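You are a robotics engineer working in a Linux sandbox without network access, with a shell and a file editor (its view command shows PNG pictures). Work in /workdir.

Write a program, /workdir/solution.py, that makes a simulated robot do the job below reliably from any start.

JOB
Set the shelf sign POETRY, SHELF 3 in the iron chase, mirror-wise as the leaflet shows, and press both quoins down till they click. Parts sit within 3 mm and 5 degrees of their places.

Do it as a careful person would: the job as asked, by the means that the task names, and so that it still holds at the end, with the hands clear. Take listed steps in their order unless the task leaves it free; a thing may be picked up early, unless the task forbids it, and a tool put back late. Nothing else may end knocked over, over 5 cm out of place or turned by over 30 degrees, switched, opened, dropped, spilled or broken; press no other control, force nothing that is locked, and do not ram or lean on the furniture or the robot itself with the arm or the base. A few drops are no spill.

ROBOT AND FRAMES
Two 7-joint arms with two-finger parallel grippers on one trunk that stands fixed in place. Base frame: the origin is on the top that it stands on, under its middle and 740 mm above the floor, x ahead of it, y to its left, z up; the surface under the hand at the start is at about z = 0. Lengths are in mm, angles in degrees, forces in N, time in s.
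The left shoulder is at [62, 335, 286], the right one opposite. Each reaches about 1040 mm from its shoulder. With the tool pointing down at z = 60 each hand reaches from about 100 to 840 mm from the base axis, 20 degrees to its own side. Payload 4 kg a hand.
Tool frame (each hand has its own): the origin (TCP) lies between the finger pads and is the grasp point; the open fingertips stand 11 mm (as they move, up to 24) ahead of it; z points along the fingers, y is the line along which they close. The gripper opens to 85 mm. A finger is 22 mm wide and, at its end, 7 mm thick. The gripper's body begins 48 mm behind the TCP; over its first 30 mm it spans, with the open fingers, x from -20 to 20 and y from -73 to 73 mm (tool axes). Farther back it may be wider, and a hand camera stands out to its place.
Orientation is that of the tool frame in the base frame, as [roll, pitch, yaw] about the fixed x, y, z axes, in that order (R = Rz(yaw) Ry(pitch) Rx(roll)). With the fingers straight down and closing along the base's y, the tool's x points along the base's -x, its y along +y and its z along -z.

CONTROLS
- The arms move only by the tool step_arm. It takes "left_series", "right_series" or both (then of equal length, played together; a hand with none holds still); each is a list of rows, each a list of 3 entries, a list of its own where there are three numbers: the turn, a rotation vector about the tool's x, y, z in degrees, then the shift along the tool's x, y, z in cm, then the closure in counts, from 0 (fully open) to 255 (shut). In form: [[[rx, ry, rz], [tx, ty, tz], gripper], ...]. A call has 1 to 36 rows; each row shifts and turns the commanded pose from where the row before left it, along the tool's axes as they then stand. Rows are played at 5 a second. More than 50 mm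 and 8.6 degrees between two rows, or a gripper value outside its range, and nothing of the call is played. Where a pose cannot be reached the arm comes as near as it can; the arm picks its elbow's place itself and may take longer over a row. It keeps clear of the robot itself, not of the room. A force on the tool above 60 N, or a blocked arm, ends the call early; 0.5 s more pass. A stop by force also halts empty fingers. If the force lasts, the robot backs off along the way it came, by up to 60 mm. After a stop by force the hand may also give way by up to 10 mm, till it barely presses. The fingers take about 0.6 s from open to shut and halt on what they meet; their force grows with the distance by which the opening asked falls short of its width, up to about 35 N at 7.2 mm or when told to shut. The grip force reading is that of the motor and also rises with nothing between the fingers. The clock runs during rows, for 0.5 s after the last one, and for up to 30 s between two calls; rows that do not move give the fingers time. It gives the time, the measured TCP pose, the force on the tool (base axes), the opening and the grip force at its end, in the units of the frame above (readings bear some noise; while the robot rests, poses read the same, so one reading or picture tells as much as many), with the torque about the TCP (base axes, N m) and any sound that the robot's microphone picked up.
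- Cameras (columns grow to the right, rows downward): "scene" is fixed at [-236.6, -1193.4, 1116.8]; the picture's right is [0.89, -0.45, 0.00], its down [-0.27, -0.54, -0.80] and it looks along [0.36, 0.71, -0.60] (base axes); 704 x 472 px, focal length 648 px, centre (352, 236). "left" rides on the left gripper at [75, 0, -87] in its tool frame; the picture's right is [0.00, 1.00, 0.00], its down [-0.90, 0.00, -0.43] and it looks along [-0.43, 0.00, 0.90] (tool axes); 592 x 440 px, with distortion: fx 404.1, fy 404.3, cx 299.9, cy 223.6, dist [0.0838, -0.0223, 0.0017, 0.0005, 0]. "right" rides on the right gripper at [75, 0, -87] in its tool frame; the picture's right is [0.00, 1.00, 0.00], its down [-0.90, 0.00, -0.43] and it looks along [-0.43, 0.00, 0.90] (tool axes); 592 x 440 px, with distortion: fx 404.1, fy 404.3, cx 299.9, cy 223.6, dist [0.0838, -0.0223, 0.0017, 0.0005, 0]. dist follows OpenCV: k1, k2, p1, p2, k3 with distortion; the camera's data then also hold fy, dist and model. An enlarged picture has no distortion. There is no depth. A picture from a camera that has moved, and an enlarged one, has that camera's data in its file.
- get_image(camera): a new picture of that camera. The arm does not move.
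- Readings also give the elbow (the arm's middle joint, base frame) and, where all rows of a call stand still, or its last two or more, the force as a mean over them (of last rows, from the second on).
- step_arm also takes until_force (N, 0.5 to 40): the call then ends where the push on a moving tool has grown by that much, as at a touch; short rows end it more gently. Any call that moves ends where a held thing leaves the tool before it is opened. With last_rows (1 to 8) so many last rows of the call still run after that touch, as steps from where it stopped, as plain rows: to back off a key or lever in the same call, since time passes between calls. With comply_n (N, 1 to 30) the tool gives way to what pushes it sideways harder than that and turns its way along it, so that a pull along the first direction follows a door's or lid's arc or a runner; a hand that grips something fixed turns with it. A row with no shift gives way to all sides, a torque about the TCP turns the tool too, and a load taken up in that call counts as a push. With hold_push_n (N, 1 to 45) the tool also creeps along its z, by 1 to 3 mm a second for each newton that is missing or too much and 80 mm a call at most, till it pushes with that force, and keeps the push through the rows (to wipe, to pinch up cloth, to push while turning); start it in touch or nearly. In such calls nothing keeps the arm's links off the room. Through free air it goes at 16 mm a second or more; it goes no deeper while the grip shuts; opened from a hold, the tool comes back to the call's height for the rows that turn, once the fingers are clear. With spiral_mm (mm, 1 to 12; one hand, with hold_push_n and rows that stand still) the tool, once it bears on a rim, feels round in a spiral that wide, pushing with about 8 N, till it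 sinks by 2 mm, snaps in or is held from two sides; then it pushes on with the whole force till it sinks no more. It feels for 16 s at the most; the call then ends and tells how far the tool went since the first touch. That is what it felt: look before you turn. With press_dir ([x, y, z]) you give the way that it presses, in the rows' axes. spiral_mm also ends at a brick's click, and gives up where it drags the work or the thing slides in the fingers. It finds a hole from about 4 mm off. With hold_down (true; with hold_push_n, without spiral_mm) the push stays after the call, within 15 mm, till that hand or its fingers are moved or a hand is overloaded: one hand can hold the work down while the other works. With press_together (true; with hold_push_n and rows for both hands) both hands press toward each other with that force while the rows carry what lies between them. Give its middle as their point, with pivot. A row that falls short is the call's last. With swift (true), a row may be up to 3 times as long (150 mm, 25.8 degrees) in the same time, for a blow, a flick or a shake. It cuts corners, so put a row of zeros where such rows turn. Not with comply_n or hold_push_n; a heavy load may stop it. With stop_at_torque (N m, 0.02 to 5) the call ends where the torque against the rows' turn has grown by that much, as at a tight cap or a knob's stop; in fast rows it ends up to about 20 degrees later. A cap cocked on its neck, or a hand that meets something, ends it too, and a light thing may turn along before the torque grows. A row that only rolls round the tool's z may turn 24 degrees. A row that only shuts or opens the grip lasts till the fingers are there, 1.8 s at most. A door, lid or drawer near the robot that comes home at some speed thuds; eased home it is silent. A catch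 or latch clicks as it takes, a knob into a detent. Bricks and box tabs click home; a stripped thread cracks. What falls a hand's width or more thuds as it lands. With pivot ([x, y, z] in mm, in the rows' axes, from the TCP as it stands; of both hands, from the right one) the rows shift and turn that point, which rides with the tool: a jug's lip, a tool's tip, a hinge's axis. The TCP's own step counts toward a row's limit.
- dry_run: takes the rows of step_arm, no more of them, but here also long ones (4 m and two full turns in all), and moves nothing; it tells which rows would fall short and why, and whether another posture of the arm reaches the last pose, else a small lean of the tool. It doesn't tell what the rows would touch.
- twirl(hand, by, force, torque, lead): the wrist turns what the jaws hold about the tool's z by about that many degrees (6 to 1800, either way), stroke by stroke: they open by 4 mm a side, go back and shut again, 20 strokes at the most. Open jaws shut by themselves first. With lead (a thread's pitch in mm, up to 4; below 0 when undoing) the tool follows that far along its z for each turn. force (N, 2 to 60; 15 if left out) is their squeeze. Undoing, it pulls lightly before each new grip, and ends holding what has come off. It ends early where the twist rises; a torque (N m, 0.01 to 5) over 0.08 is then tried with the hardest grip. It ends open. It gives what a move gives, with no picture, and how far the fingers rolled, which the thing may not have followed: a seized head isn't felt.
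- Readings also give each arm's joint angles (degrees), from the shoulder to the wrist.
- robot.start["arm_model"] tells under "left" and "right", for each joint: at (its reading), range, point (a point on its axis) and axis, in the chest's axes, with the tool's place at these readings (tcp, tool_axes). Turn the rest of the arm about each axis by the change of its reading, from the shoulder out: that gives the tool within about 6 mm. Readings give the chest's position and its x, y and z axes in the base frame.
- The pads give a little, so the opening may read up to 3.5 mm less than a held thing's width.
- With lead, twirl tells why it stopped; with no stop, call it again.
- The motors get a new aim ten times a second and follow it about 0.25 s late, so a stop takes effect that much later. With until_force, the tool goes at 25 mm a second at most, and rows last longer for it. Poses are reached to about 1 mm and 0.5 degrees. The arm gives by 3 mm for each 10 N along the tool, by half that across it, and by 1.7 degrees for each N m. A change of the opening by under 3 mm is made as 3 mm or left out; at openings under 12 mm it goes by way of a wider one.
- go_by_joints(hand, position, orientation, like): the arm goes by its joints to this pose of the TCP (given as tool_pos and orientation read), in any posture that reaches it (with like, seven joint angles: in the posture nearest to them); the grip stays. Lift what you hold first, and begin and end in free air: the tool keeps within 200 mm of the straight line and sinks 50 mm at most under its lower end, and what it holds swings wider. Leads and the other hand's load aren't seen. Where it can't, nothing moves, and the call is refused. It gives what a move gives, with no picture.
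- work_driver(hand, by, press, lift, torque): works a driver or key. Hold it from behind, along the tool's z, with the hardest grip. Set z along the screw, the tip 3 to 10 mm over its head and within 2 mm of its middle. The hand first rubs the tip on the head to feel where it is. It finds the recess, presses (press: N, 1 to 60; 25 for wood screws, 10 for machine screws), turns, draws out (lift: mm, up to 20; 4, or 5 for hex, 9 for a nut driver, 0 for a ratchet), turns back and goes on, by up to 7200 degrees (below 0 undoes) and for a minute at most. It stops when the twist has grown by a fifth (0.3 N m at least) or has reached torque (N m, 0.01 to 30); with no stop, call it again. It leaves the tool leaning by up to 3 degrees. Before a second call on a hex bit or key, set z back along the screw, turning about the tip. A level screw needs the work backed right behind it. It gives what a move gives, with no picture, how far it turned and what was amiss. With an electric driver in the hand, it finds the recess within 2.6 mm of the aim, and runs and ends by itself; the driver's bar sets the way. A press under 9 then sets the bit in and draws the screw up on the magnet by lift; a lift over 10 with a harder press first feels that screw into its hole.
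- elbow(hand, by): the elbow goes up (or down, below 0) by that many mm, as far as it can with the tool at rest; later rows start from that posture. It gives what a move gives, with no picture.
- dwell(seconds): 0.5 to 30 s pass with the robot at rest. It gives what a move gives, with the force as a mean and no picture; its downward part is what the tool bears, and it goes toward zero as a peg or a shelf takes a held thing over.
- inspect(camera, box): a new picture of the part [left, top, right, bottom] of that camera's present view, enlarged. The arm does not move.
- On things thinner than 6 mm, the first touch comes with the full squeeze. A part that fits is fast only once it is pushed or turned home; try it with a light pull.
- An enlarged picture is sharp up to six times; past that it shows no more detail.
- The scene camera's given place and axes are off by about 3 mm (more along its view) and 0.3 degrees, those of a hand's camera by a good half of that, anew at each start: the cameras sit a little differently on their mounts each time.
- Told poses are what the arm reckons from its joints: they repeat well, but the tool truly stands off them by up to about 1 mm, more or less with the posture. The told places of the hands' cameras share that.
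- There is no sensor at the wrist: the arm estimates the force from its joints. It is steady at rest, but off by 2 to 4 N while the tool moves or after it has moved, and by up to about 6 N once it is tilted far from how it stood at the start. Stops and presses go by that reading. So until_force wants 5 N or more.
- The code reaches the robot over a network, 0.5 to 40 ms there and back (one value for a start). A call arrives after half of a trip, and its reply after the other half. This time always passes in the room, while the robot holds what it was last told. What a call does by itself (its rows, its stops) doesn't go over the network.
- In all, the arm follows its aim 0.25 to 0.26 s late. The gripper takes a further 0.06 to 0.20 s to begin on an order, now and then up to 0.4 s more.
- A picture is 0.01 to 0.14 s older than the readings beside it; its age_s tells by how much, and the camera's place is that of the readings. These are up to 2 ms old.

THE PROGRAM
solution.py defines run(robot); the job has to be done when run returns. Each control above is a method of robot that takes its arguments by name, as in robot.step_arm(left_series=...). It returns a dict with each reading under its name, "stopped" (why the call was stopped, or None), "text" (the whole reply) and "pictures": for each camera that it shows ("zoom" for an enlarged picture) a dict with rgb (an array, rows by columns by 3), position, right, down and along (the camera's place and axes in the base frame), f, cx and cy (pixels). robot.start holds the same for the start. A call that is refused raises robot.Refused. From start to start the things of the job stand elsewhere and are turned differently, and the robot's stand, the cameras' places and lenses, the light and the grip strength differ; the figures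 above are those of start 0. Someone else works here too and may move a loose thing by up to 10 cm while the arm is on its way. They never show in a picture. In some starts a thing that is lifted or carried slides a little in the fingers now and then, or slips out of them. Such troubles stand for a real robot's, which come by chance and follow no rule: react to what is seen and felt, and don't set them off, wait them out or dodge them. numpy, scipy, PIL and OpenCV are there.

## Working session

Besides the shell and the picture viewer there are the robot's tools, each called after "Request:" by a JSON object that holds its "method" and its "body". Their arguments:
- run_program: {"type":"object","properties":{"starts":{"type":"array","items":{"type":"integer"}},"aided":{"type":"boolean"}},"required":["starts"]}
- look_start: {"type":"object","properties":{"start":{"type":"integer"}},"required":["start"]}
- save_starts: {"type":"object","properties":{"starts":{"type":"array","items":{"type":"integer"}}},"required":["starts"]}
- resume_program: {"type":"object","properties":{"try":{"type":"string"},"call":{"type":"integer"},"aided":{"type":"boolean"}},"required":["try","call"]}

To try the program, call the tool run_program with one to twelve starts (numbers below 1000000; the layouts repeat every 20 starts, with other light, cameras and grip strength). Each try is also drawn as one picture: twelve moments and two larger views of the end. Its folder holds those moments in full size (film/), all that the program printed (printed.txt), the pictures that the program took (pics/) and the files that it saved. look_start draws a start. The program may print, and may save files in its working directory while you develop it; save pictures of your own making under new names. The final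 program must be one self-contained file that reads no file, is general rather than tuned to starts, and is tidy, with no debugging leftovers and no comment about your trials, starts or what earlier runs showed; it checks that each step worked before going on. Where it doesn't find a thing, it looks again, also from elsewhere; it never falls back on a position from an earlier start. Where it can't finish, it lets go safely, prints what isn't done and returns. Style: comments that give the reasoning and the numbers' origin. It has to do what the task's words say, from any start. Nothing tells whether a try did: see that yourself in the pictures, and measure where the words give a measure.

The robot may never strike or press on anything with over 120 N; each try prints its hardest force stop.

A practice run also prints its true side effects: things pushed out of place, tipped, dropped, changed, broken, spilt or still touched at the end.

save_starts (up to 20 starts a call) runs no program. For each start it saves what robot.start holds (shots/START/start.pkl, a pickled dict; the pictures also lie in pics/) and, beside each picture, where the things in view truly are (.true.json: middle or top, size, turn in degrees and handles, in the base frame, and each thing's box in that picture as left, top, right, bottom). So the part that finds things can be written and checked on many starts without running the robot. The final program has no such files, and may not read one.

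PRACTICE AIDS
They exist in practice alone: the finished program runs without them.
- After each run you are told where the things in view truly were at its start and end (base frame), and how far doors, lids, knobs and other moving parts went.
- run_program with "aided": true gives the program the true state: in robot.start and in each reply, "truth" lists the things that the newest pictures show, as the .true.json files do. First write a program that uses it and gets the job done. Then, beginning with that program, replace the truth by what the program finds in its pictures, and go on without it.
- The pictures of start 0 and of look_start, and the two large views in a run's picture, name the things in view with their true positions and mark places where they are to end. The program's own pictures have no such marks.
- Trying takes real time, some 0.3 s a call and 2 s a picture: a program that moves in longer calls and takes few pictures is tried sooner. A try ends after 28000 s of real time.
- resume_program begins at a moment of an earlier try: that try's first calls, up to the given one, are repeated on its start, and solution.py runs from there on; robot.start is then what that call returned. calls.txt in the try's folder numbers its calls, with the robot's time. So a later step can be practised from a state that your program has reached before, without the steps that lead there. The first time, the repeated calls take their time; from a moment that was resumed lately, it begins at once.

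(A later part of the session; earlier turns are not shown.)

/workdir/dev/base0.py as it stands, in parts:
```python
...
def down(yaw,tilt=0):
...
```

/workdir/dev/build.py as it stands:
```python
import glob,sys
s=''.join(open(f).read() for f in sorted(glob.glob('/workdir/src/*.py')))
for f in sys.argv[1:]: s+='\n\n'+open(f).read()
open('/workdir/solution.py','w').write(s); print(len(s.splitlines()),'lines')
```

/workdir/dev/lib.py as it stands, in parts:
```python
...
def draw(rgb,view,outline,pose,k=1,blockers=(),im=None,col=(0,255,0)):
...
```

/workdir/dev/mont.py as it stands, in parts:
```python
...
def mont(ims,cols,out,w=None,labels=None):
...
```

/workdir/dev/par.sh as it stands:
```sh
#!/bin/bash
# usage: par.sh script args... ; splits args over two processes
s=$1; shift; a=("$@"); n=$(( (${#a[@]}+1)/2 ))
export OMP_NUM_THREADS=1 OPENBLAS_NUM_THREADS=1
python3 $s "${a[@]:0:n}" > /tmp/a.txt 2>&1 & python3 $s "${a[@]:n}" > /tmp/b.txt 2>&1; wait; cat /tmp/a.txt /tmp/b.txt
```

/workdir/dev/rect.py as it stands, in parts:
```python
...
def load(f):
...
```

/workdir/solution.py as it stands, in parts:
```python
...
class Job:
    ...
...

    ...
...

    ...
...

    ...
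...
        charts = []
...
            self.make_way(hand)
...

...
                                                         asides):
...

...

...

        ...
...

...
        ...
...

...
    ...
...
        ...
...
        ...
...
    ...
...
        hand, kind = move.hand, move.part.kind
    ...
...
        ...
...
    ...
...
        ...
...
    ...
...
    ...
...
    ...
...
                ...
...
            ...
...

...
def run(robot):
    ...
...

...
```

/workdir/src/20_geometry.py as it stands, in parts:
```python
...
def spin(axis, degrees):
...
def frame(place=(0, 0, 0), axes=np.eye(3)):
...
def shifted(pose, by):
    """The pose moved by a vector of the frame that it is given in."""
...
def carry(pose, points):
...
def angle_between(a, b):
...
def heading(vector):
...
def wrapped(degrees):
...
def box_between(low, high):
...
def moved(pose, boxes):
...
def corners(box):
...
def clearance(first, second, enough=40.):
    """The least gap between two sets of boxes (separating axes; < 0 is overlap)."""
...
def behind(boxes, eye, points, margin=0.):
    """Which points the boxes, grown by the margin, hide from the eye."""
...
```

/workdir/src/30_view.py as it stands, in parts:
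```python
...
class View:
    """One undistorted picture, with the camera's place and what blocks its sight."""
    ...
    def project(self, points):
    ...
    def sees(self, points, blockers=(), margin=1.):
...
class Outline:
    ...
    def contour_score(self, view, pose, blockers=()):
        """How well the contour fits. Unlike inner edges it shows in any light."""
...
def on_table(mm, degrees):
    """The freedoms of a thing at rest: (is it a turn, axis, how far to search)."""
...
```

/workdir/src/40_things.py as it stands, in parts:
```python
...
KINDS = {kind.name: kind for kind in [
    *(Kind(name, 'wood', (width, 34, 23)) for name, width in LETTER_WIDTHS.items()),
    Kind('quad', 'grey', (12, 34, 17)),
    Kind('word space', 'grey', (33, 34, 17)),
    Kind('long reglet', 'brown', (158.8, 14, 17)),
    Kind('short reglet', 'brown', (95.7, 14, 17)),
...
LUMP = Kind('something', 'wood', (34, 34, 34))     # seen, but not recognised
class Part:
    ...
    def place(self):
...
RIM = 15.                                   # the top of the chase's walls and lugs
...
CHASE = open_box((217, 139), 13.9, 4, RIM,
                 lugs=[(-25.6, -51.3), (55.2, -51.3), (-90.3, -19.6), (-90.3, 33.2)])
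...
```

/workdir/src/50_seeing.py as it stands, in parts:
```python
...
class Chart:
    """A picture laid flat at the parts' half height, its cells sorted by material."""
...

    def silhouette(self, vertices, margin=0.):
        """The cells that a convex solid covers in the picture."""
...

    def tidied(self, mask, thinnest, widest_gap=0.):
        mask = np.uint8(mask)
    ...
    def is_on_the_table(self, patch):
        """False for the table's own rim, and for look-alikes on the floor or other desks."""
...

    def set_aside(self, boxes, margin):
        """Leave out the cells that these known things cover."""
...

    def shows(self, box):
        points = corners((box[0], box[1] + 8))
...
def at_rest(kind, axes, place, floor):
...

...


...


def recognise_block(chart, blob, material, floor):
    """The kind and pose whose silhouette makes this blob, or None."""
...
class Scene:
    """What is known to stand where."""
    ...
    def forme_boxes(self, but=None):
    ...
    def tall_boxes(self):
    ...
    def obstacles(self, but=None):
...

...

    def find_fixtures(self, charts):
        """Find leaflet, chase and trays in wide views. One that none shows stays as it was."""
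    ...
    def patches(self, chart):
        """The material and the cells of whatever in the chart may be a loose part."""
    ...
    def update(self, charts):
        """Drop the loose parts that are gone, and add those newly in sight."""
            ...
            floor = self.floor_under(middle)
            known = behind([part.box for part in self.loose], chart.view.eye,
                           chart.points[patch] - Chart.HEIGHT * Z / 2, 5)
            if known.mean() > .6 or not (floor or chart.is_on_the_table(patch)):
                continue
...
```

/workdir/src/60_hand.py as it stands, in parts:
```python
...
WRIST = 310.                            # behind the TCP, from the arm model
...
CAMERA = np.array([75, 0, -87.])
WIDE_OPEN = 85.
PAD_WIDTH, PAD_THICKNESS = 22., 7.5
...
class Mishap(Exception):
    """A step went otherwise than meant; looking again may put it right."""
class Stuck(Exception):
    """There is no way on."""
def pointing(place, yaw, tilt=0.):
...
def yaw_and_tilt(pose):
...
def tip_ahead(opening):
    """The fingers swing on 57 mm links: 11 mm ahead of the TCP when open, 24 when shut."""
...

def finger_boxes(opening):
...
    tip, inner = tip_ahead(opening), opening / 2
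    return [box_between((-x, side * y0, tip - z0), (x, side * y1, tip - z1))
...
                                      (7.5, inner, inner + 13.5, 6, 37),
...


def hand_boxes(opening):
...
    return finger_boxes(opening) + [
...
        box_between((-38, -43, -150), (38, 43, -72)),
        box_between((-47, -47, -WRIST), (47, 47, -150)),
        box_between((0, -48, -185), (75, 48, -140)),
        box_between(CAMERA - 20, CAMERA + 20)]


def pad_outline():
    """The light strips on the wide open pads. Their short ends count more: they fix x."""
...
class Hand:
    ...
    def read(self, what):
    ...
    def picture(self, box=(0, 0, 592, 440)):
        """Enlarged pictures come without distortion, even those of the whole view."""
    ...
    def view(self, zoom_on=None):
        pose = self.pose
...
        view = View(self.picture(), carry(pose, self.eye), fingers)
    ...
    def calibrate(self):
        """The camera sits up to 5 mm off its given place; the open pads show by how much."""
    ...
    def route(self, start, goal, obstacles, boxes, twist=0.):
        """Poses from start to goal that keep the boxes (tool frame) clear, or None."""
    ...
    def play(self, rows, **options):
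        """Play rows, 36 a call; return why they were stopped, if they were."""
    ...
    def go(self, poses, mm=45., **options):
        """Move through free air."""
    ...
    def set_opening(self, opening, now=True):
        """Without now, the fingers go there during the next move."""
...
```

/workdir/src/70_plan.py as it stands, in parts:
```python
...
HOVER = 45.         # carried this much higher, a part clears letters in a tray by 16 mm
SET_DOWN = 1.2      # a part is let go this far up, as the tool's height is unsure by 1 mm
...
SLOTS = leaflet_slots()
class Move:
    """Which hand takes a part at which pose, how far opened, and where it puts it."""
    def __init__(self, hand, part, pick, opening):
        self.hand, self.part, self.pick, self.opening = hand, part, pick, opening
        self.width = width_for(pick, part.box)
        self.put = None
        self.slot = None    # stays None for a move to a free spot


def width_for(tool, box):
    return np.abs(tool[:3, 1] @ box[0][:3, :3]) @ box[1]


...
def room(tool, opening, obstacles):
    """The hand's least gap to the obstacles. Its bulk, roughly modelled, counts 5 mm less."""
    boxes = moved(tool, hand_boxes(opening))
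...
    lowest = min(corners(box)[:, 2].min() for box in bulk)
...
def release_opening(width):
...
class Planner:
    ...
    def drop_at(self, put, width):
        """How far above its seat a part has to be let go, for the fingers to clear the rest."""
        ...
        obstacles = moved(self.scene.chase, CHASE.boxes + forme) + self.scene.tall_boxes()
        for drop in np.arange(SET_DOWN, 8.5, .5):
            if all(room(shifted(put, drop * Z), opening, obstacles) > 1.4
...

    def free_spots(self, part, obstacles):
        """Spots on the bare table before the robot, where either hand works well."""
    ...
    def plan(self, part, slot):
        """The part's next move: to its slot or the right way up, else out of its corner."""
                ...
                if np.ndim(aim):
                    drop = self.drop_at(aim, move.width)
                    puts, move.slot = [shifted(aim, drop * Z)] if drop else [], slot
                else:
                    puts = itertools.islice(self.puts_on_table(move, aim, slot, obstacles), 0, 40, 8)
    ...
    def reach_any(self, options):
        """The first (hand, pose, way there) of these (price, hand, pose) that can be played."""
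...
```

```bash
cd /workdir; python3 - <<'E'
s=open('src/60_hand.py').read()
old=s[s.index("def finger_boxes("):s.index("def pad_outline():")]
new='''def finger_boxes(opening):
    """In the tool frame: the two pads, the fingers' backs, and their knuckles."""
    tip, inner = tip_ahead(opening), opening / 2
    return [box_between((-x, side * y0, tip - z0), (x, side * y1, tip - z1))
            for x, y0, y1, z0, z1 in ((PAD_WIDTH / 2, inner, inner + PAD_THICKNESS, 0, 37),
                                      (7.5, inner, inner + 13.5, 6, 37),
                                      (14, inner - 12, inner + 32, 36, 55))
            for side in (-1, 1)]


def hand_boxes(opening):
    """The fingers, then their links, the body, palm, wrist, and the camera with its bracket."""
    tip, body = tip_ahead(opening), np.interp(opening, (0, WIDE_OPEN), (63, 73))
    links = (opening / 2 + 36 + body) / 2
    return finger_boxes(opening) + [
        box_between((-20, -links, tip - 72), (20, links, tip - 55)),
        box_between((-20, -body, -85), (20, body, tip - 72)),
        box_between((-38, -43, -150), (38, 43, -72)),
        box_between((-47, -47, -WRIST), (47, 47, -150)),
        box_between((0, -48, -185), (75, 48, -140)),
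        box_between(CAMERA - 20, CAMERA + 20)]


'''
s=s.replace(old,new)
s=s.replace("fingers = moved(pose, finger_boxes(self.read('opening')))","fingers = moved(pose, hand_boxes(self.read('opening'))[:8])")
open('src/60_hand.py','w').write(s)
s=open('src/70_plan.py').read()
s=s.replace("fingers, bulk = boxes[0:2] + boxes[3:5], boxes[2:3] + boxes[5:]","fingers, bulk = boxes[:4], boxes[4:]")
s=s.replace("np.arange(SET_DOWN, 10.5, .5)","np.arange(SET_DOWN, 8.5, .5)")
open('src/70_plan.py','w').write(s)
E
cat > src/80_job.py <<'E'


# ---------------------------------------------------------------------------
# The job
# ---------------------------------------------------------------------------

TOUCH = 9.          # a touch, well above the 2 to 4 N by which the force reading is off
OVERSHOOT = 3.      # the arm gives 1.7 N a mm, so this pushes with 5 N; the chase slides at 13


class Job:
    def __init__(self, robot):
        self.hands = [Hand(robot, name) for name in ('left', 'right')]
        self.scene = Scene()
        self.planner = Planner(self.scene, self.hands, self.make_way)

    # -- getting about

    def travel(self, hand, goal, load=()):
        boxes = hand_boxes(hand.read('opening')) + list(load)
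        way = hand.route(hand.aim, goal, self.scene.obstacles(), boxes, hand.twist)
        if way is None:
            raise Mishap(f'no clear way for the {hand.name} hand')
        hand.parked = False
        hand.go(way)

    @staticmethod
    def lookout(hand, x, y, z):
        """A pose on the hand's own side whose camera looks straight down."""
        return pointing((x, hand.side * y, z), -90 * hand.side, 22)

    def park(self, hand):
        if not hand.parked:
            self.travel(hand, self.lookout(hand, 360, 490, 410))
            hand.parked = True

    def make_way(self, hand):
        for other in self.hands:
            if other is not hand:
                self.park(other)

    def rise(self, hand):
        """Go straight up till the fingertips are above all that lies about."""
        tips = carry(hand.aim, tip_ahead(hand.read('opening')) * Z)
        if tips[2] < HOVER + 10:
            hand.go([shifted(hand.aim, (HOVER + 12 - tips[2]) * Z)])

    # -- looking

    def survey(self, stations):
        """Look over the table from these (x, y, z) and their mirror images."""
        charts = []
        for hand in self.hands:
            self.make_way(hand)
            hand.set_opening(WIDE_OPEN, now=False)
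            for station in stations:
                self.travel(hand, self.lookout(hand, *station))
                if hand.table is None:
                    hand.calibrate()
                view = hand.view()
                charts.append(Chart(view, hand.table, view.eye, .8 * view.eye[2], 1.25))
        self.scene.find_fixtures(charts)
        self.scene.update(charts)

    def look_down_on(self, point, height, near=None):
        """Bring a camera over the point, by choice with the hand and yaw of the move near."""
        options, tall = [], self.scene.tall_boxes()
        asides = [0 * X] + [spin(Z, turn) @ X * height * .4 for turn in range(0, 360, 60)]
        for hand, turn, tilt, aside in itertools.product(self.hands, range(0, 360, 30), (25, 8),
                                                         asides):
            yaw = turn + (yaw_and_tilt(near.pick)[0] if near else yaw_and_tilt(hand.aim)[0])
            pose = pointing(point * (X + Y) + aside + height * Z, yaw, tilt) @ frame(-CAMERA)
            sight = (point - pose[:3, 3]) @ pose[:3, :3] - CAMERA
            # The picture spans 28 degrees either way from its middle, which is 25 off the tool's z.
            if abs(np.degrees(np.arctan2(-sight[0], sight[2])) - 22) < 16 and not behind(
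                    tall, carry(pose, CAMERA), point[None], 20).any():
                options.append((abs(wrapped(turn)) / 20 + (25 - tilt) / 5 + 12 * aside.any()
                                + 12 * bool(near and near.hand is not hand), hand, pose))
        found = self.planner.reach_any(options)
        if found is None:
            return None
        hand, _, way = found
        hand.set_opening(WIDE_OPEN, now=False)
        hand.parked = False
        hand.go(way)
        return hand

    def examine(self, part, near=None):
        """Look at a part from close by, and recognise it afresh."""
        height = max(175, 1.7 * part.kind.size.max())
        hand = self.look_down_on(part.place, height, near) or self.look_down_on(part.place, 320)
        self.scene.loose.remove(part)
        if hand is None:
            return
        view, before = hand.view(), list(self.scene.loose)
        self.scene.update([Chart(view, hand.table, part.place, .8 * height, height / 250)])
        for new in self.scene.loose:
            if new not in before and np.linalg.norm((new.place - part.place)[:2]) < 35:
                new.examined = True
                if new.kind.is_quoin:
                    new.pose = tell_bevel(hand.view(zoom_on=new.box), new)

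    def find(self, slot):
        """A loose part for the slot, looking ever farther for one if need be."""
        def candidates():
            return [part for part in self.scene.loose if part.kind is slot.kind]

        for stations in (SURVEY, *OTHER_SURVEYS, None):
            # What wasn't recognised, or was seen more often than it exists, may be it.
            for part in self.scene.suspects(slot.kind):
                if not candidates() and part in self.scene.loose:
                    self.examine(part)
            if candidates() or stations is None:
                break
            self.scene.loose = [part for part in self.scene.loose if part.examined]
            self.survey(stations)
        if not candidates():
            raise Stuck(f'the {slot.kind.name} is nowhere to be seen')
        return sorted(candidates(), key=lambda part: not part.examined)

    def refit_chase(self, view, hiding=()):
        """The chase is loose and the arm's error changes with its posture: measure it anew."""
        scene = self.scene
        hiding = [*hiding, *scene.forme_boxes(), *(part.box for part in scene.loose)]
        pose, score = fit([view], CHASE.outline, scene.chase, on_table(6, 2), hiding)
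        if score < .45:
            raise Mishap('the chase is not where it was')
        scene.chase = pose

    def check_forme(self, view):
        """Measure the set parts that are in sight; return those that are not about home."""
        scene, amiss = self.scene, []
        self.refit_chase(view)
        walls = moved(scene.chase, CHASE.boxes[1:])
        for part, slot in zip(scene.forme, SLOTS):
            pose = scene.chase @ part.pose
            if view.sees(corners((pose, part.kind.size))[1::2]).mean() < .5:
                continue
            pose, score = fit([view], part.kind.outline, pose, on_table(3, 4),
                              walls + scene.forme_boxes(but=part), rounds=3)
            if score > .4:
                part.pose = np.linalg.inv(scene.chase) @ pose
            else:
                amiss.append(part)
        return amiss

    # -- handling

    def pick_up(self, move):
        """Take the part; return its pose in the tool frame."""
        hand, part = move.hand, move.part
        hand.set_opening(move.opening, now=False)
        self.travel(hand, shifted(move.pick, HOVER * Z))
        pose, score = fit([hand.view()], part.kind.outline, part.pose, on_table(4, 5))
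        part.examined = False       # whatever goes wrong from here on, look again
        if score < .5 or np.linalg.norm(pose[:3, 3] - part.place) > 3:
            raise Mishap(f'the {part.kind.name} is not where it was')
        hold = np.linalg.inv(move.pick) @ part.pose
        pick = pose @ np.linalg.inv(hold)
        hand.go([shifted(pick, 25 * Z)])
        hand.go([pick], until_force=TOUCH)
        hold = shifted(hold, (pick - hand.pose)[:3, 3] @ pick[:3, :3] * (X + Z))
        hand.set_opening(0)
        if abs(hand.read('opening') - move.width) > 3:
            raise Mishap(f'the fingers did not close on the {part.kind.name}')
        self.scene.loose.remove(part)
        return hold

    def carry_over(self, move, hold):
        """Carry the part over its aim; return a view from there, and how it then sits."""
        hand, kind = move.hand, move.part.kind
        hand.go([shifted(hand.aim, HOVER * Z)])
        self.travel(hand, shifted(move.put, HOVER * Z), [(hold, kind.size)])
        view, tool = hand.view(), hand.pose
        x, y, z = tool[:3, :3].T
        pose, score = fit([view], kind.outline, tool @ hold,
                          [(False, x, 4), (False, z, 4), (True, y, 8)])
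        self.note_hold(view, tool, hold, pose, score, kind)
        return view, hold

    def note_hold(self, *args):
        pass

    def let_go(self, hand, width):
        hand.move([hand.pose])      # take the push off first, or the fingers would flick the part
        hand.set_opening(release_opening(width))
        self.rise(hand)

    def put_on_table(self, move, hold):
        hand, kind = move.hand, move.part.kind
        hand.go([shifted(move.put, 12 * Z)])
        hand.move([move.put], until_force=TOUCH)
        pose = hand.pose @ hold
        self.scene.loose.append(Part(kind, laid_flat(kind, pose, 0)))
        self.let_go(hand, move.width)

    def put_in_chase(self, move, view, hold):
        """Lower the part 3 mm or more short of its neighbours, and slide it against them."""
        hand, slot, scene = move.hand, move.slot, self.scene
        size = slot.kind.size
        self.refit_chase(view, [(hand.pose @ hold, size)])
        right, far = scene.chase[:3, :2].T
        seat = scene.chase @ slot.release
        put = seat @ np.linalg.inv(hold)
        drop = self.planner.drop_at(put, move.width)
        if drop is None:
            raise Mishap(f'the {slot.kind.name} sits askew in the fingers')
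        if slot.kind.is_quoin:
            # Its foot passes over the lugs till its side meets the reglet, then goes down.
            inward = right if slot.home[0, 3] < -80 else far
            level = (RIM + 1.5 - CHASE.floor) * Z
            start = level - 3 * inward
            slides = [level + 1.5 * inward, level + .5 * inward, drop * Z]
        else:
            neighbours = moved(scene.chase, CHASE.boxes[1:]) + scene.forme_boxes()
            start = drop * Z + max(
                (-x * right - y * far for x in range(3, 10) for y in range(3, 8)),
                key=lambda by: clearance([(shifted(seat, by), size)], neighbours, 2.7)
                - np.linalg.norm(by) / 50)
            snug = drop * Z + (OVERSHOOT - 1) * far
            slides = [snug + start @ right * right, snug + OVERSHOOT * right]
        hand.go([shifted(put, start * (X + Y) + 26 * Z)])
        hand.go([shifted(put, start)], until_force=TOUCH)
        hand.move([shifted(put, by) for by in slides], mm=3, until_force=TOUCH + 3)
        self.note_put(hand, seat, hold)
        self.let_go(hand, move.width)
        scene.forme.append(Part(slot.kind, slot.release))
        return self.check_forme(hand.view())

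    def note_put(self, *args):
        pass

    def shut_fingers_over(self, poses, hand):
        """Bring some hand's shut fingers over one of the poses; return the hand and the pose."""
        found = self.planner.reach_any([(3 * (other is not hand), other, shifted(pose, HOVER * Z))
                                        for other in self.hands for pose in poses])
        if found is None:
            raise Mishap('no hand reaches into the chase')
        hand, hover, way = found
        hand.set_opening(0, now=False)
        hand.parked = False
        hand.go(way + [hover] * 3)
        self.check_forme(hand.view())
        return hand, shifted(hover, -HOVER * Z)

    def push_home(self, hand, part, slot, axis):
        """Push a set part along the chase's x or y with the flat of the shut fingers."""
        scene = self.scene
        way, across = scene.chase[:3, axis], scene.chase[:3, 1 - axis]
        half = np.abs(slot.home[axis, :3]) @ slot.kind.size / 2
        face = corners(part.box)[:, axis].min()
        # 5 mm off the middle, the finger misses what lies beyond a short face.
        tip = carry(scene.chase, slot.home[:3, 3] * (X + Y)) - 5 * across
        tip += way * (face - slot.home[axis, 3] - PAD_THICKNESS - 4) + (RIM + 1.8) * Z
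        hand, start = self.shut_fingers_over(
            [pointing(tip + tip_ahead(0) * Z, heading(across) + turn) for turn in (0, 180)], hand)
        hand.go([shifted(start, 20 * Z)])
        hand.go([start], until_force=TOUCH)
        travel = slot.home[axis, 3] - half - face + 4 + OVERSHOOT + .5
        hand.move([shifted(start, way * travel)], mm=4, until_force=TOUCH + 3)
        self.note_put(hand, None, None)
        hand.go([shifted(start, way * (travel - OVERSHOOT - 4))])
        self.rise(hand)
        part.pose = shifted(slot.home, np.eye(3)[1 - axis] * (part.place - slot.home[:3, 3]))
        self.check_forme(hand.view())
        return hand

    def close_gaps(self, hand, slot):
        """A reglet pushed home packs all that lies behind it."""
        part = self.scene.forme[SLOTS.index(slot)]
        for axis in (1, 0, 1, 0):
            gaps = corners((slot.home, slot.kind.size)) - corners(part.box)
            if gaps[:, axis].max() > 1:
                hand = self.push_home(hand, part, slot, axis)

    def press_quoin(self, hand, slot):
        quoin = self.scene.chase @ slot.home
        top = carry(quoin, slot.kind.size[2] / 2 * Z)
        hand, press = self.shut_fingers_over(
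            [pointing(top + tip_ahead(0) * Z, heading(quoin[:3, 0]) + turn) for turn in (0, 180)],
            hand)
        hand.go([shifted(press, 20 * Z)])
        hand.move([shifted(press, -3 * Z)], until_force=6)
        self.note_put(hand, None, None)
        for force in (10, 15, 20, 28, 36, 45):
            hand.play([[*hand.STILL, hand.counts]] * 6, hold_push_n=force)
            hand.aim = hand.pose
            self.note_put(hand, None, None)
            if 'click' in hand.readings['text']:
                break
        self.rise(hand)
        hand.view()

    def fill(self, slot):
        for _ in range(14):
            try:
                parts = self.find(slot)
                move = next(filter(None, (self.planner.plan(part, slot) for part in parts)), None)
                part = move.part if move else parts[0]
                if not part.examined:
                    self.examine(part, move)
                    continue
                if move is None:
                    raise Stuck(f'no hand can get at the {slot.kind.name}')
                view, hold = self.carry_over(move, self.pick_up(move))
                if move.slot is None:
                    self.put_on_table(move, hold)
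                    continue
                self.put_in_chase(move, view, hold)
                if slot.kind.material == 'brown':
                    self.close_gaps(move.hand, slot)
                return move.hand
            except Mishap as mishap:
                print(f'{mishap}; looking again')
                self.recover()
        raise Stuck(f'the {slot.kind.name} would not go in')

    def recover(self):
        for hand in self.hands:
            if hand.counts == 255:
                hand.set_opening(release_opening(hand.read('opening') + 6))
            self.rise(hand)

    def work(self):
        if self.scene.chase is None:
            self.survey(SURVEY)
        for slot in SLOTS[len(self.scene.forme):]:
            hand = self.fill(slot)
        for slot in SLOTS[-2:]:
            self.press_quoin(hand, slot)
        for hand in self.hands:
            self.park(hand)


SURVEY = [(360, y, 410) for y in (90, 225, 360, 490)]
OTHER_SURVEYS = [[(x, y, 300) for y in (20, 170, 320, 470)] for x in (430, 300)]


def run(robot):
    job = Job(robot)
    try:
        job.work()
    except Stuck as stuck:
        print(f'Not done: {stuck}.')
E
python3 - <<'E'
s=open('/workdir/src/50_seeing.py').read()
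s=s.replace('''def recognise_block(''','''def laid_flat(kind, pose, floor):
    """The pose of a part that is let go at this one, and settles on its lowest face."""
    up = np.argmax(np.abs(pose[2, :3]))
    levelling, _ = Rotation.align_vectors([Z], [pose[:3, up] * np.sign(pose[2, up])])
    return at_rest(kind, levelling.as_matrix() @ pose[:3, :3], pose[:3, 3], floor)


def tell_bevel(view, quoin):
    """The quoin's pose, from an enlarged view: only the bevel tells its foot from its top."""
    poses = [fit([view], quoin.kind.outline, quoin.pose @ frame(axes=spin(X, turn)),
                 on_table(1.5, 2))[0] for turn in (0, 180)]
    return max(poses, key=lambda pose: quoin.kind.outline.contour_score(view, pose))


def recognise_block(''')
s=s.replace('''    def find_fixtures(self, charts):''','''    def suspects(self, kind):
        """The parts seen only from afar that might really be of this kind."""
        kinds = [part.kind for part in self.loose + self.forme]
        return [part for part in self.loose if not part.examined and (
            part.kind is LUMP or part.kind.material == kind.material
            and kinds.count(part.kind) > max(1, [slot.kind for slot in SLOTS].count(part.kind)))]

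    def find_fixtures(self, charts):''')
open('/workdir/src/50_seeing.py','w').write(s)
E
cat > dev/tail.py <<'E'
# ---- dev tail
import pickle, os, time, glob, sys
np.set_printoptions(suppress=True,precision=1,linewidth=200)
LOG=open('log.txt','w'); NV=[0]; NC=[0]; T0=time.time(); JOB=[]
def log(*a): print(*a,file=LOG,flush=True)
def f1(v): return '('+' '.join(f'{x:.1f}' for x in np.ravel(v))+')'
def pp(P): return f1(P[:3,3])+f'h{heading(P[:3,0]):.1f}'+('' if P[2,2]>.999 else 'up'+f1(P[:3,2]))
def tp(P): return f1(P[:3,3])+f1(yaw_and_tilt(P))
class Spy:
    def __init__(s,r): s._r=r; s.start=r.start; s.Refused=r.Refused; s.t=r.start['time_s']
    def __getattr__(s,n):
        def f(**k):
            r=getattr(s._r,n)(**k); NC[0]+=1
            if n=='step_arm':
                s.t=r['time_s']; h='left' if 'left_series' in k else 'right'
                ex={a:b for a,b in r.items() if not a.startswith(('left','right','chest','text','time','pict','stopped','truth'))}
                if r['stopped'] or ex: log(f'   #{NC[0]} t{s.t} STOP',h,r['stopped'],ex or '',r[h+'_tool_pos'],r[h+'_contact_force'],r[h+'_opening'])
            if n=='dry_run' and 'every row is in reach' not in r['text']: log('   dry',r['text'][:160])
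            return r
        return f
_view=Hand.view
def _v(self,zoom_on=None):
    pics=[]; op=self.picture
    def pic(*a): pics.append(op(*a)); return pics[-1]
    self.picture=pic; v=_view(self,zoom_on); del self.picture
    NV[0]+=1; v.n=NV[0]; os.makedirs('v',exist_ok=True); sc=JOB[0].scene
    c=dict(pics[-1]); c['rgb']=cv2.imencode('.png',np.ascontiguousarray(c['rgb']))[1]
    pickle.dump(dict(pic=c,eye=v.eye,blockers=v.blockers,tool=self.pose,table=self.table,scene=dump_scene(sc)),open(f'v/{v.n}.pkl','wb'))
    return v
Hand.view=_v
def dump_scene(sc): return dict(chase=sc.chase,leaflet=sc.leaflet,trays=list(sc.trays),loose=[(p.kind.name,p.pose,p.examined) for p in sc.loose],forme=[(p.kind.name,p.pose) for p in sc.forme])
def wrap(cls,name,after=None,before=None):
    f=getattr(cls,name)
    def g(self,*a,**k):
        b=before(self,*a,**k) if before else None
        try: r=f(self,*a,**k)
        except (Mishap,Stuck) as e:
            if not getattr(e,'told',0): log(f'  !! {name} #{NC[0]} v{NV[0]}',type(e).__name__,e); e.told=1
            raise
        if after: after(self,r,b,*a,**k)
        return r
    setattr(cls,name,g)
def save(self,slot):
    t=self.hands[0].robot.t
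    log(f'== {len(self.scene.forme)} {slot.kind.name} call {NC[0]} t {t} real {time.time()-T0:.0f}')
    pickle.dump(dict(scene=dump_scene(self.scene),hands=[(h.aim,h.counts,h.parked,h.eye,h.table) for h in self.hands]),open(f'state_{len(self.scene.forme)}.pkl','wb'))
wrap(Job,'fill',before=save)
wrap(Job,'survey',after=lambda s,r,b,*a:log(' survey',f'v{NV[0]}','chase',None if s.scene.chase is None else pp(s.scene.chase),'trays',len(s.scene.trays),' '.join(p.kind.name[:5]+'(%d,%d)'%tuple(p.place[:2]) for p in s.scene.loose)))
wrap(Job,'examine',before=lambda s,p,*a:list(s.scene.loose),after=lambda s,r,b,p,*a:log(' exam',f'v{NV[0]}',p.kind.name,pp(p.pose),'->',[q.kind.name+pp(q.pose)+'*'*q.examined for q in s.scene.loose if q not in b],'gone',[q.kind.name for q in b if q not in s.scene.loose and q is not p]))
wrap(Job,'pick_up',after=lambda s,r,b,m:log(' pick',f'v{NV[0]}',m.hand.name,tp(m.pick),'->',tp(m.put),'slot' if m.slot else 'spot','op',m.hand.read('opening'),f'w{m.width:.1f}','err',f1((m.hand.pose-m.hand.aim)[:3,3]),'fit',FIT[0]))
for n in('carry_over','put_in_chase','put_on_table','push_home','press_quoin','find','close_gaps'): wrap(Job,n)
FIT=['']; _fit=fit
def fit(views,outline,pose,*a,**k):
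    p,s=_fit(views,outline,pose,*a,**k); FIT[0]=f'{s:.2f}'+f1((p-pose)[:2,3])+f'{angle_between(p,pose):.1f}'; return p,s
wrap(Job,'refit_chase',after=lambda s,r,b,v,*a:log('   chase',f'v{v.n}',FIT[0]))
def offs(p,sl): return p.kind.name[:2]+f1([*(p.pose-sl.home)[:2,3],wrapped(heading(p.pose[:3,0])-heading(sl.home[:3,0]))])
wrap(Job,'check_forme',after=lambda s,r,b,v:log('   forme',' '.join(offs(p,sl)+'!'*(p in r) for p,sl in list(zip(s.scene.forme,SLOTS))[-5:]),'amiss',[p.kind.name for p in r]))
def _nh(self,view,tool,hold,pose,score,kind):
    h=np.linalg.inv(tool)@pose; log('   hold',f'v{view.n}',f'{score:.2f}','d',f1((h-hold)[:3,3]),f1(Rotation.from_matrix(h[:3,:3]@hold[:3,:3].T).as_rotvec(degrees=True)))
Job.note_hold=_nh
def _np(self,hand,seat,hold):
    e='' if seat is None else 'part '+f1((np.linalg.inv(seat)@hand.pose@hold)[:3,3])
    log('   put',e,'tool',f1(hand.pose[:3,3]),'aim-',f1((hand.aim-hand.pose)[:3,3]),'F',hand.read('contact_force'))
Job.note_put=_np
_init=Job.__init__
def _i(self,robot):
    _init(self,Spy(robot)); JOB[:]=[self]
    if robot.start['time_s']>0:
        d=pickle.load(open(open('/workdir/dev/resume.txt').read().strip(),'rb')); sc=self.scene; q=d['scene']
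        sc.chase,sc.leaflet,sc.trays=q['chase'],q['leaflet'],q['trays']
        for n,P,e in q['loose']: sc.loose.append(Part(KINDS.get(n,LUMP),P)); sc.loose[-1].examined=e
        sc.forme=[Part(KINDS[n],P) for n,P in q['forme']]
        for h,x in zip(self.hands,d['hands']): h.aim,h.counts,h.parked,h.eye,h.table=x
Job.__init__=_i
E
python3 dev/build.py dev/tail.py; dev/par.sh dev/t_plan.py 16 17 100 7 | cut -c1-400
```

```text
1632 lines
16 quad:l-12/3 P:l12/2 O:r/1 E:l-24/4 T:r/1 R:l/1 Y:r/1 quad:r/1 long:l/1 S:r/5 H:l/5 E:[l-30>-30][r30>30][r15>15][r15>15] L:r/5 F:r/5 word:[r0>0]r/7 3:l/5 long:r/7 shor:l/7 blue:[r-30>60]r/3 red :[r-30>60]l/3 1s
17 quad:r/1 P:r/1 O:r-12/2 E:r/1 T:l/1 R:l12/8 Y:r/1 quad:l/1 long:r/1 S:l/5 H:r/5 E:r/5 L:r/5 F:l/5 word:r/7 3:l/5 long:l/7 shor:l/7 blue:[l-30>60]r/3 red :[r-30>60]l/3 0s
100 quad:r/1 P:l/1 O:r/1 E:l-12/2 T:r/1 R:r/1 Y:r/1 quad:r/1 long:l/1 S:r12/8 H:l12/8 E:l/5 L:r12/8 F:l/5 word:l/7 3:r/5 long:l/7 shor:l/7 blue:[l-36>54]l-24/8 red :[r0>0][l-24>66]r/3 0s
7 quad:l/1 P:r/1 O:r/1 E:l/1 T:r/1 R:l/1 Y:r/1 quad:r/1 long:l/1 S:l/5 H:[r45>45]r/5 E:l-12/8 L:l/5 F:l-12/8 word:r/7 3:r/5 long:l/7 shor:l/7 blue:[l-36>54]r/3 red :[l0>-0][r-36>54]l/3 1s
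```

```bash
cd /workdir; python3 - <<'E'
s=open('src/70_plan.py').read()
old=s[s.index("            width = width_for(pick, part.box)\n"):s.index("    def free_spots(")]
s=s.replace(old,'''            width = width_for(pick, part.box)
            opening = next((opening for opening in np.minimum(WIDE_OPEN, [width + 16, width + 9])
                            if min(room(shifted(pick, up * Z), opening, obstacles)
                                   for up in (0, HOVER)) > gap), None)
            if opening and (not np.ndim(aim) or self.drop_at(aim, width)):
                yield Move(hand, part, pick, opening), aim

''')
s=s.replace('''                    drop = self.drop_at(aim, move.width)
                    puts, move.slot = [shifted(aim, drop * Z)] if drop else [], slot
''','''                    puts, move.slot = [shifted(aim, self.drop_at(aim, move.width) * Z)], slot
''')
open('src/70_plan.py','w').write(s)
E
python3 dev/build.py dev/tail.py; wc -l src/*; python3 dev/t_plan.py 16 | cut -c1-400
```

```text
1632 lines
   16 src/10_head.py
   83 src/20_geometry.py
  161 src/30_view.py
  144 src/40_things.py
  347 src/50_seeing.py
  231 src/60_hand.py
  230 src/70_plan.py
  344 src/80_job.py
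 1556 total
16 quad:l-12/3 P:l12/2 O:r/1 E:l-24/4 T:r/1 R:l/1 Y:r/1 quad:r/1 long:l/1 S:r/5 H:l/5 E:[l-30>-30]l-12/8 L:r/5 F:r/5 word:[r0>0]r/7 3:l/5 long:r/7 shor:l/7 blue:[r-30>60]r/3 red :[r-30>60]l/3 1s
```

Request:
{"method": "run_program", "body": {"starts": [0]}}

```text
start 0: the program ran to its end; ended at 193 s after 128 calls; force stops 0; side effects: none; picture: runs/014_start0/film.png
truly, at the start (base frame, mm): iron chase middle [365.0, 130.0, 8.0], turned -90.0 degrees; narrow quad middle [153.0, 169.0, 9.0], turned 36.0 degrees; letter p block middle [201.0, -149.0, 12.0], turned -122.0 degrees; letter o block middle [149.0, 113.0, 12.0], turned 93.0 degrees; letter e block middle [616.0, 404.0, 12.0], turned 86.0 degrees; letter t block middle [249.0, 217.0, 12.0], turned -47.0 degrees; letter r block middle [391.0, -201.0, 18.0], turned 149.0 degrees; letter y block middle [472.0, -232.0, 18.0], turned 132.0 degrees; narrow quad middle [347.0, -337.0, 9.0], turned 157.0 degrees; long reglet middle [487.0, 105.0, 9.0], turned -94.0 degrees; letter s block middle [592.0, -138.0, 12.0], turned -76.0 degrees; letter h block middle [534.0, 329.0, 12.0], turned -173.0 degrees; letter e block middle [276.0, 362.0, 12.0], turned 168.0 degrees; letter l block middle [201.0, 279.0, 12.0], turned -17.0 degrees; letter f block middle [348.0, 597.0, 12.0], turned -57.0 degrees; word space block middle [485.0, 238.0, 9.0], turned -165.0 degrees
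truly, at the end (base frame, mm): iron chase middle [365.0, 130.0, 8.0], turned -90.0 degrees; narrow quad middle [153.0, 169.0, 9.0], turned 36.0 degrees; letter p block middle [201.0, -149.0, 12.0], turned -122.0 degrees; letter o block middle [149.0, 113.0, 12.0], turned 93.0 degrees; letter e block middle [616.0, 404.0, 12.0], turned 86.0 degrees; letter t block middle [249.0, 217.0, 12.0], turned -47.0 degrees; letter r block middle [391.0, -201.0, 18.0], turned 149.0 degrees; letter y block middle [472.0, -232.0, 18.0], turned 132.0 degrees; narrow quad middle [347.0, -337.0, 9.0], turned 157.0 degrees; long reglet middle [487.0, 105.0, 9.0], turned -94.0 degrees; letter s block middle [592.0, -138.0, 12.0], turned -76.0 degrees; letter h block middle [534.0, 329.0, 12.0], turned -173.0 degrees; letter e block middle [276.0, 362.0, 12.0], turned 168.0 degrees; letter l block middle [201.0, 279.0, 12.0], turned -17.0 degrees; letter f block middle [348.0, 597.0, 12.0], turned -57.0 degrees; word space block middle [485.0, 238.0, 9.0], turned -165.0 degrees
the right hand stopped: it fell short; looking again
the right hand stopped: it fell short; looking again
the right hand stopped: it fell short; looking again
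the right hand stopped: it fell short; looking again
the right hand stopped: it fell short; looking again
the right hand stopped: it fell short; looking again
the right hand stopped: it fell short; looking again
the right hand stopped: it fell short; looking again
the right hand stopped: it fell short; looking again
the right hand stopped: it fell short; looking again
Not done: the quad would not go in.
```

```bash
cd /workdir; cut -c1-400 runs/014_start0/log.txt | head -40; head -70 runs/014_start0/calls.txt | cut -c1-150 | tail -45
```

```text
 survey v8 chase (364.5 129.4 0.0)h-90.0 trays 2 quad(347,-337) R(391,-201) N(390,375) short(279,-75) E(276,361) A(458,489) T(249,216) red q(240,57) Y(472,-233) word (485,237) long (487,103) F(347,596) 3(509,-303) L(200,278) P(201,-149) H(534,328) blue (188,387) long (539,168) quad(152,168) O(149,112) S(592,-139) E(617,403)
== 0 quad call 20 t 28.0 real 29
 exam v9 quad (347.5 -337.5 8.5)h157.0 -> [] gone []
 exam v10 quad (152.5 168.7 8.5)h-145.9 -> [] gone []
 survey v18 chase (365.1 128.4 0.0)h-90.1 trays 2 quad(347,-337) R(392,-201) N(390,375) short(279,-74) E(276,361) A(458,490) T(249,216) red q(240,57) Y(472,-232) word (485,237) long (488,102) F(347,596) 3(509,-303) P(201,-148) L(200,278) H(534,328) blue (188,387) long (539,168) quad(152,168) O(149,111) S(593,-138) E(617,403)
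 exam v19 quad (347.6 -337.4 8.5)h156.6 -> [] gone []
 exam v20 quad (152.7 168.4 8.5)h-145.6 -> [] gone []
  !! survey #55 v20 Mishap the right hand stopped: it fell short
  !! survey #56 v20 Mishap the right hand stopped: it fell short
  !! survey #57 v20 Mishap the right hand stopped: it fell short
  !! survey #74 v27 Mishap the right hand stopped: it fell short
  !! survey #75 v27 Mishap the right hand stopped: it fell short
  !! survey #92 v34 Mishap the right hand stopped: it fell short
  !! survey #93 v34 Mishap the right hand stopped: it fell short
  !! survey #110 v41 Mishap the right hand stopped: it fell short
  !! survey #111 v41 Mishap the right hand stopped: it fell short
  !! survey #128 v48 Mishap the right hand stopped: it fell short
  !! fill #128 v48 Stuck the quad would not go in
26 44.4 s dry_run
27 48.9 s step_arm
28 48.9 s inspect
29 55.6 s step_arm
30 58.9 s step_arm
31 59.0 s inspect
32 60.9 s step_arm
33 60.9 s inspect
34 63.1 s step_arm
35 63.1 s inspect
36 65.0 s step_arm
37 65.1 s inspect
38 66.2 s step_arm
39 69.7 s step_arm
40 69.7 s inspect
41 71.5 s step_arm
42 71.5 s inspect
43 73.6 s step_arm
44 73.7 s inspect
45 75.7 s step_arm
46 75.8 s inspect
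47 83.5 s dry_run
48 83.6 s dry_run
49 90.4 s step_arm
50 90.4 s inspect
51 90.7 s dry_run
52 90.8 s dry_run
53 94.7 s step_arm
54 94.7 s inspect
55 101.7 s step_arm
56 102.5 s step_arm
57 103.2 s step_arm
58 103.9 s step_arm
59 108.0 s step_arm
60 108.1 s inspect
61 110.6 s step_arm
62 110.6 s inspect
63 112.8 s step_arm
64 112.8 s inspect
65 114.8 s step_arm
66 114.8 s inspect
67 116.0 s step_arm
68 119.3 s step_arm
69 119.3 s inspect
70 121.1 s step_arm
```

```bash
cd /workdir; cat > dev/vv.py <<'E'
import sys; sys.path.insert(0,'/workdir/dev')
from lib import *
def scene_of(q):
    sc=Scene(); sc.chase,sc.leaflet,sc.trays=q['chase'],q['leaflet'],q['trays']
    for n,P,e in q['loose']: sc.loose.append(Part(KINDS.get(n,LUMP),P)); sc.loose[-1].examined=e
    sc.forme=[Part(KINDS[n],P) for n,P in q['forme']]; return sc
def load(run,n):
    run=sorted(glob.glob(f'/workdir/runs/{run}*'))[0]
    d=pickle.load(open(f'{run}/v/{n}.pkl','rb')); c=d['pic']; c['rgb']=cv2.imdecode(c['rgb'],1)
    v=View(c,d['eye'],d['blockers']); v.rgb=c['rgb']; v.tool=d['tool']; v.table=d['table']
    return v,scene_of(d['scene'])
def overlay(v,sc,k=1,extra=()):
    im=cv2.resize(np.ascontiguousarray(v.rgb[:,:,::-1]),None,fx=k,fy=k,interpolation=cv2.INTER_CUBIC)
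    if sc.chase is not None:
        draw(v.rgb,v,CHASE.outline,sc.chase,k,sc.forme_boxes(),im)
        for p in sc.forme: draw(v.rgb,v,p.kind.outline,sc.chase@p.pose,k,sc.forme_boxes(but=p),im,(255,255,0))
    for p in sc.loose+list(extra): draw(v.rgb,v,p.kind.outline,p.pose,k,(),im,(255,0,255))
    return im
COL={'red':(0,0,255),'blue':(255,0,0),'brown':(20,70,140),'grey':(160,160,160),'wood':(0,220,255),'table':(0,80,0)}
def chartim(ch):
    im=cv2.remap(np.ascontiguousarray(ch.view.rgb[:,:,::-1]),ch.view.project(ch.points).astype(np.float32),None,cv2.INTER_LINEAR); im[~ch.valid]//=3
    m=np.zeros_like(im)
    for k,c in COL.items(): m[ch.masks[k]&ch.valid]=c
    return np.hstack([im,m])[::-1].copy()
if __name__=='__main__':
    # vv.py run [plain] n n n
    a=sys.argv[2:]; plain=a[0]=='p'; a=a[plain:]
    ims=[]
    for n in a:
        v,sc=load(sys.argv[1],n); ims.append(np.ascontiguousarray(v.rgb[:,:,::-1]) if plain else overlay(v,sc))
    mont(ims,min(3,len(ims)) if len(ims)!=4 else 2,'/workdir/view/a.png',labels=a)
E
cat > dev/t5.py <<'E'
from vv import *
ims=[]
for n,p in((9,(347,-337,8)),(10,(152,168,8))):
    v,sc=load('014',n); ch=Chart(v,v.table,np.array(p),140,.7); ims+=[overlay(v,sc),chartim(ch)]
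    for m,b in sc.patches(ch): print(m,ch.points[b].mean(0),b.sum()*.49,ch.is_on_the_table(b))
mont(ims,2,'/workdir/view/a.png')
E
python3 dev/t5.py
```

```text
(no output)
```

View /workdir/view/a.png

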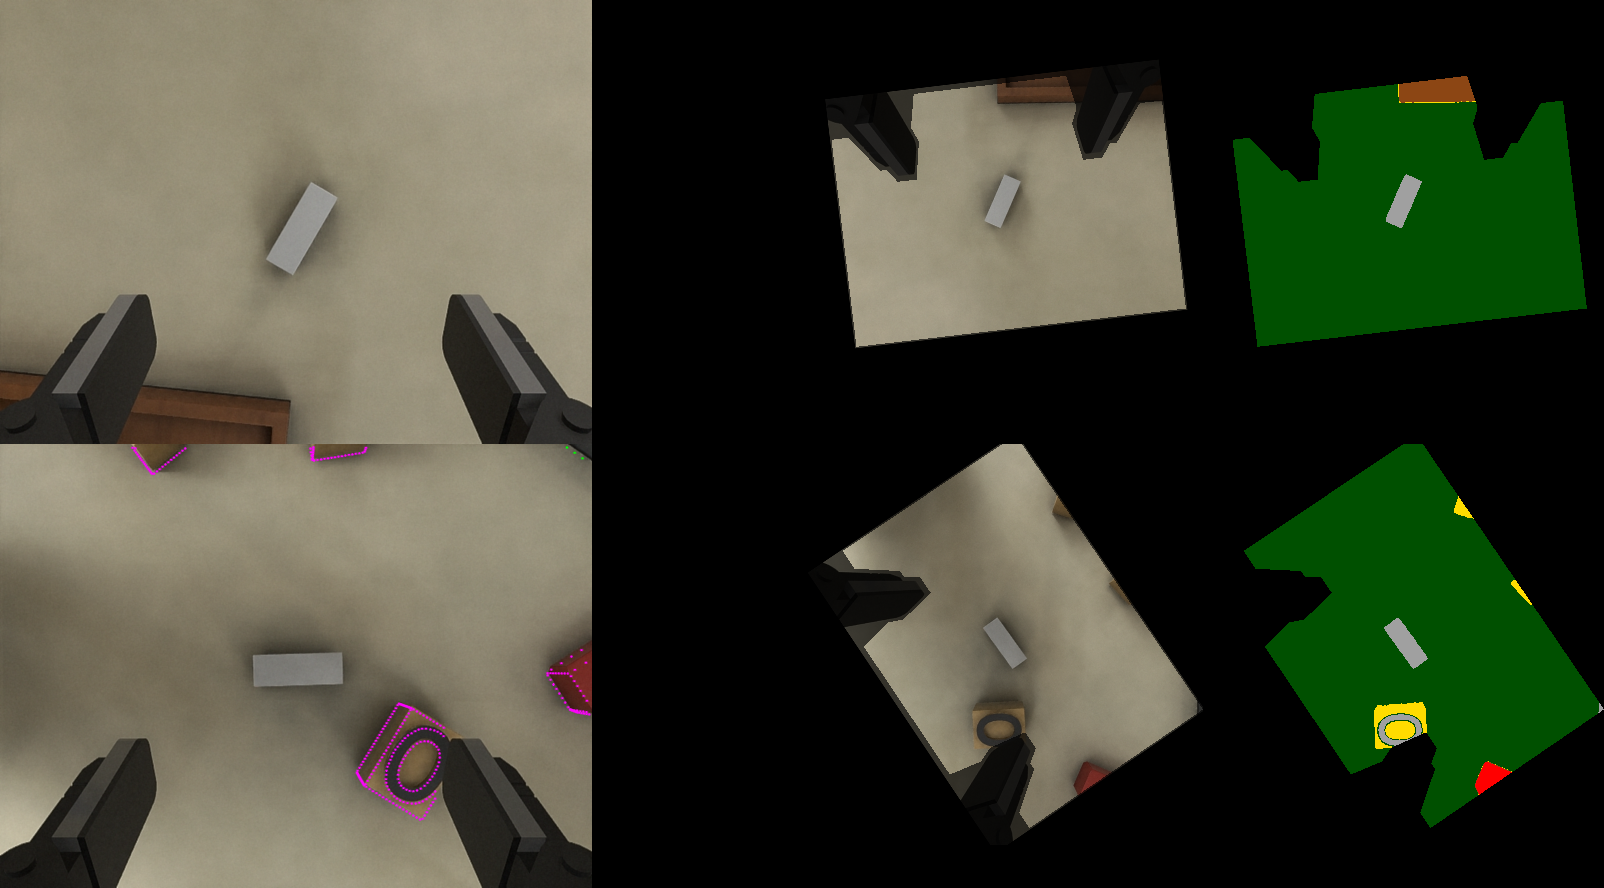

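```bash
cd /workdir; python3 - <<'E'
s=open('src/50_seeing.py').read()
old=s[s.index("    def set_aside(self"):s.index("    def shows(self")]
s=s.replace(old,'''    def covered(self, boxes, cells, margin):
        """Which of the cells these boxes cover in the picture."""
        eye = self.view.eye
        ground = eye + (self.points[cells] - eye) * eye[2] / (eye[2] - self.HEIGHT)
        return behind(boxes, eye, ground, margin)

    def set_aside(self, boxes, margin):
        """Leave out the cells of known things."""
        self.taken[self.valid] |= self.covered(boxes, self.valid, margin)
        for mask in self.masks.values():
            mask &= ~self.taken

''')
s=s.replace('''            known = behind([part.box for part in self.loose], chart.view.eye,
                           chart.points[patch] - Chart.HEIGHT * Z / 2, 5)
''','''            known = chart.covered([part.box for part in self.loose], patch, 4)
''')
old=s[s.index("    def silhouette(self"):s.index("    def tidied(")]
s=s.replace(old,'''    def silhouette(self, vertices):
        """The cells that a small convex solid covers in the picture."""
        eye = self.view.eye
        flat = eye + (vertices - eye) * ((eye[2] - self.HEIGHT) / (eye[2] - vertices[:, 2:]))
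        hull = cv2.convexHull(np.int32((flat - self.points[0, 0])[:, :2] / self.pitch * 16))
        return cv2.fillConvexPoly(np.zeros(self.valid.shape, np.uint8), hull, 1, shift=4) > 0

''')
open('src/50_seeing.py','w').write(s)
s=open('dev/tail.py').read()
s+='''
_mv=Hand.move
def _m(self,poses,*a,**k):
    r=_mv(self,poses,*a,**k)
    if r=='it fell short': log('   SHORT',self.name,'want',tp(poses[-1]),'got',tp(self.pose),'j',self.read('joint angles'),self.readings['text'][:200].replace('\\n','|'))
    return r
Hand.move=_m
'''
open('dev/tail.py','w').write(s)
E
python3 dev/build.py dev/tail.py; python3 dev/t5.py; python3 -c "
import pickle
d=pickle.load(open('shots/0/start.pkl','rb')); print(d['arm_model']['left']['range'],d['arm_model']['right']['range'])"
```

```text
1640 lines
grey [ 347.01 -337.38   10.  ] 458.15 True
grey [153.68 168.91  10.  ] 452.76 True
[[-175.0, 175.0], [-126.0, 126.0], [-175.0, 175.0], [2.0, 145.0], [-175.0, 175.0], [-117.0, 117.0], [-175.0, 175.0]] [[-175.0, 175.0], [-126.0, 126.0], [-175.0, 175.0], [2.0, 145.0], [-175.0, 175.0], [-117.0, 117.0], [-175.0, 175.0]]
```

Request:
{"method": "run_program", "body": {"starts": [0]}}

```text
start 0: the program ran to its end; ended at 243 s after 142 calls; force stops 0; side effects: none; picture: runs/015_start0/film.png
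truly, at the start (base frame, mm): iron chase middle [365.0, 130.0, 8.0], turned -90.0 degrees; narrow quad middle [153.0, 169.0, 9.0], turned 36.0 degrees; letter p block middle [201.0, -149.0, 12.0], turned -122.0 degrees; letter o block middle [149.0, 113.0, 12.0], turned 93.0 degrees; letter e block middle [616.0, 404.0, 12.0], turned 86.0 degrees; letter t block middle [249.0, 217.0, 12.0], turned -47.0 degrees; letter r block middle [391.0, -201.0, 18.0], turned 149.0 degrees; letter y block middle [472.0, -232.0, 18.0], turned 132.0 degrees; narrow quad middle [347.0, -337.0, 9.0], turned 157.0 degrees; long reglet middle [487.0, 105.0, 9.0], turned -94.0 degrees; letter s block middle [592.0, -138.0, 12.0], turned -76.0 degrees; letter h block middle [534.0, 329.0, 12.0], turned -173.0 degrees; letter e block middle [276.0, 362.0, 12.0], turned 168.0 degrees; letter l block middle [201.0, 279.0, 12.0], turned -17.0 degrees; letter f block middle [348.0, 597.0, 12.0], turned -57.0 degrees; word space block middle [485.0, 238.0, 9.0], turned -165.0 degrees
truly, at the end (base frame, mm): iron chase middle [365.0, 130.0, 8.0], turned -90.0 degrees; narrow quad middle [153.0, 169.0, 9.0], turned 36.0 degrees; letter p block middle [404.0, 58.0, 16.0], turned -90.0 degrees; letter o block middle [390.0, 125.0, 16.0], turned -88.0 degrees; letter e block middle [616.0, 404.0, 12.0], turned 86.0 degrees; letter t block middle [249.0, 217.0, 12.0], turned -47.0 degrees; letter r block middle [391.0, -201.0, 18.0], turned 149.0 degrees; letter y block middle [472.0, -232.0, 18.0], turned 132.0 degrees; narrow quad middle [404.0, 42.0, 13.0], turned -90.0 degrees; long reglet middle [487.0, 105.0, 9.0], turned -94.0 degrees; letter s block middle [592.0, -138.0, 12.0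], turned -76.0 degrees; letter h block middle [534.0, 329.0, 12.0], turned -173.0 degrees; letter e block middle [276.0, 362.0, 12.0], turned 168.0 degrees; letter l block middle [201.0, 279.0, 12.0], turned -17.0 degrees; letter f block middle [348.0, 597.0, 12.0], turned -57.0 degrees; word space block middle [485.0, 238.0, 9.0], turned -165.0 degrees
the O sits askew in the fingers; looking again
Not done: the O is nowhere to be seen.
```

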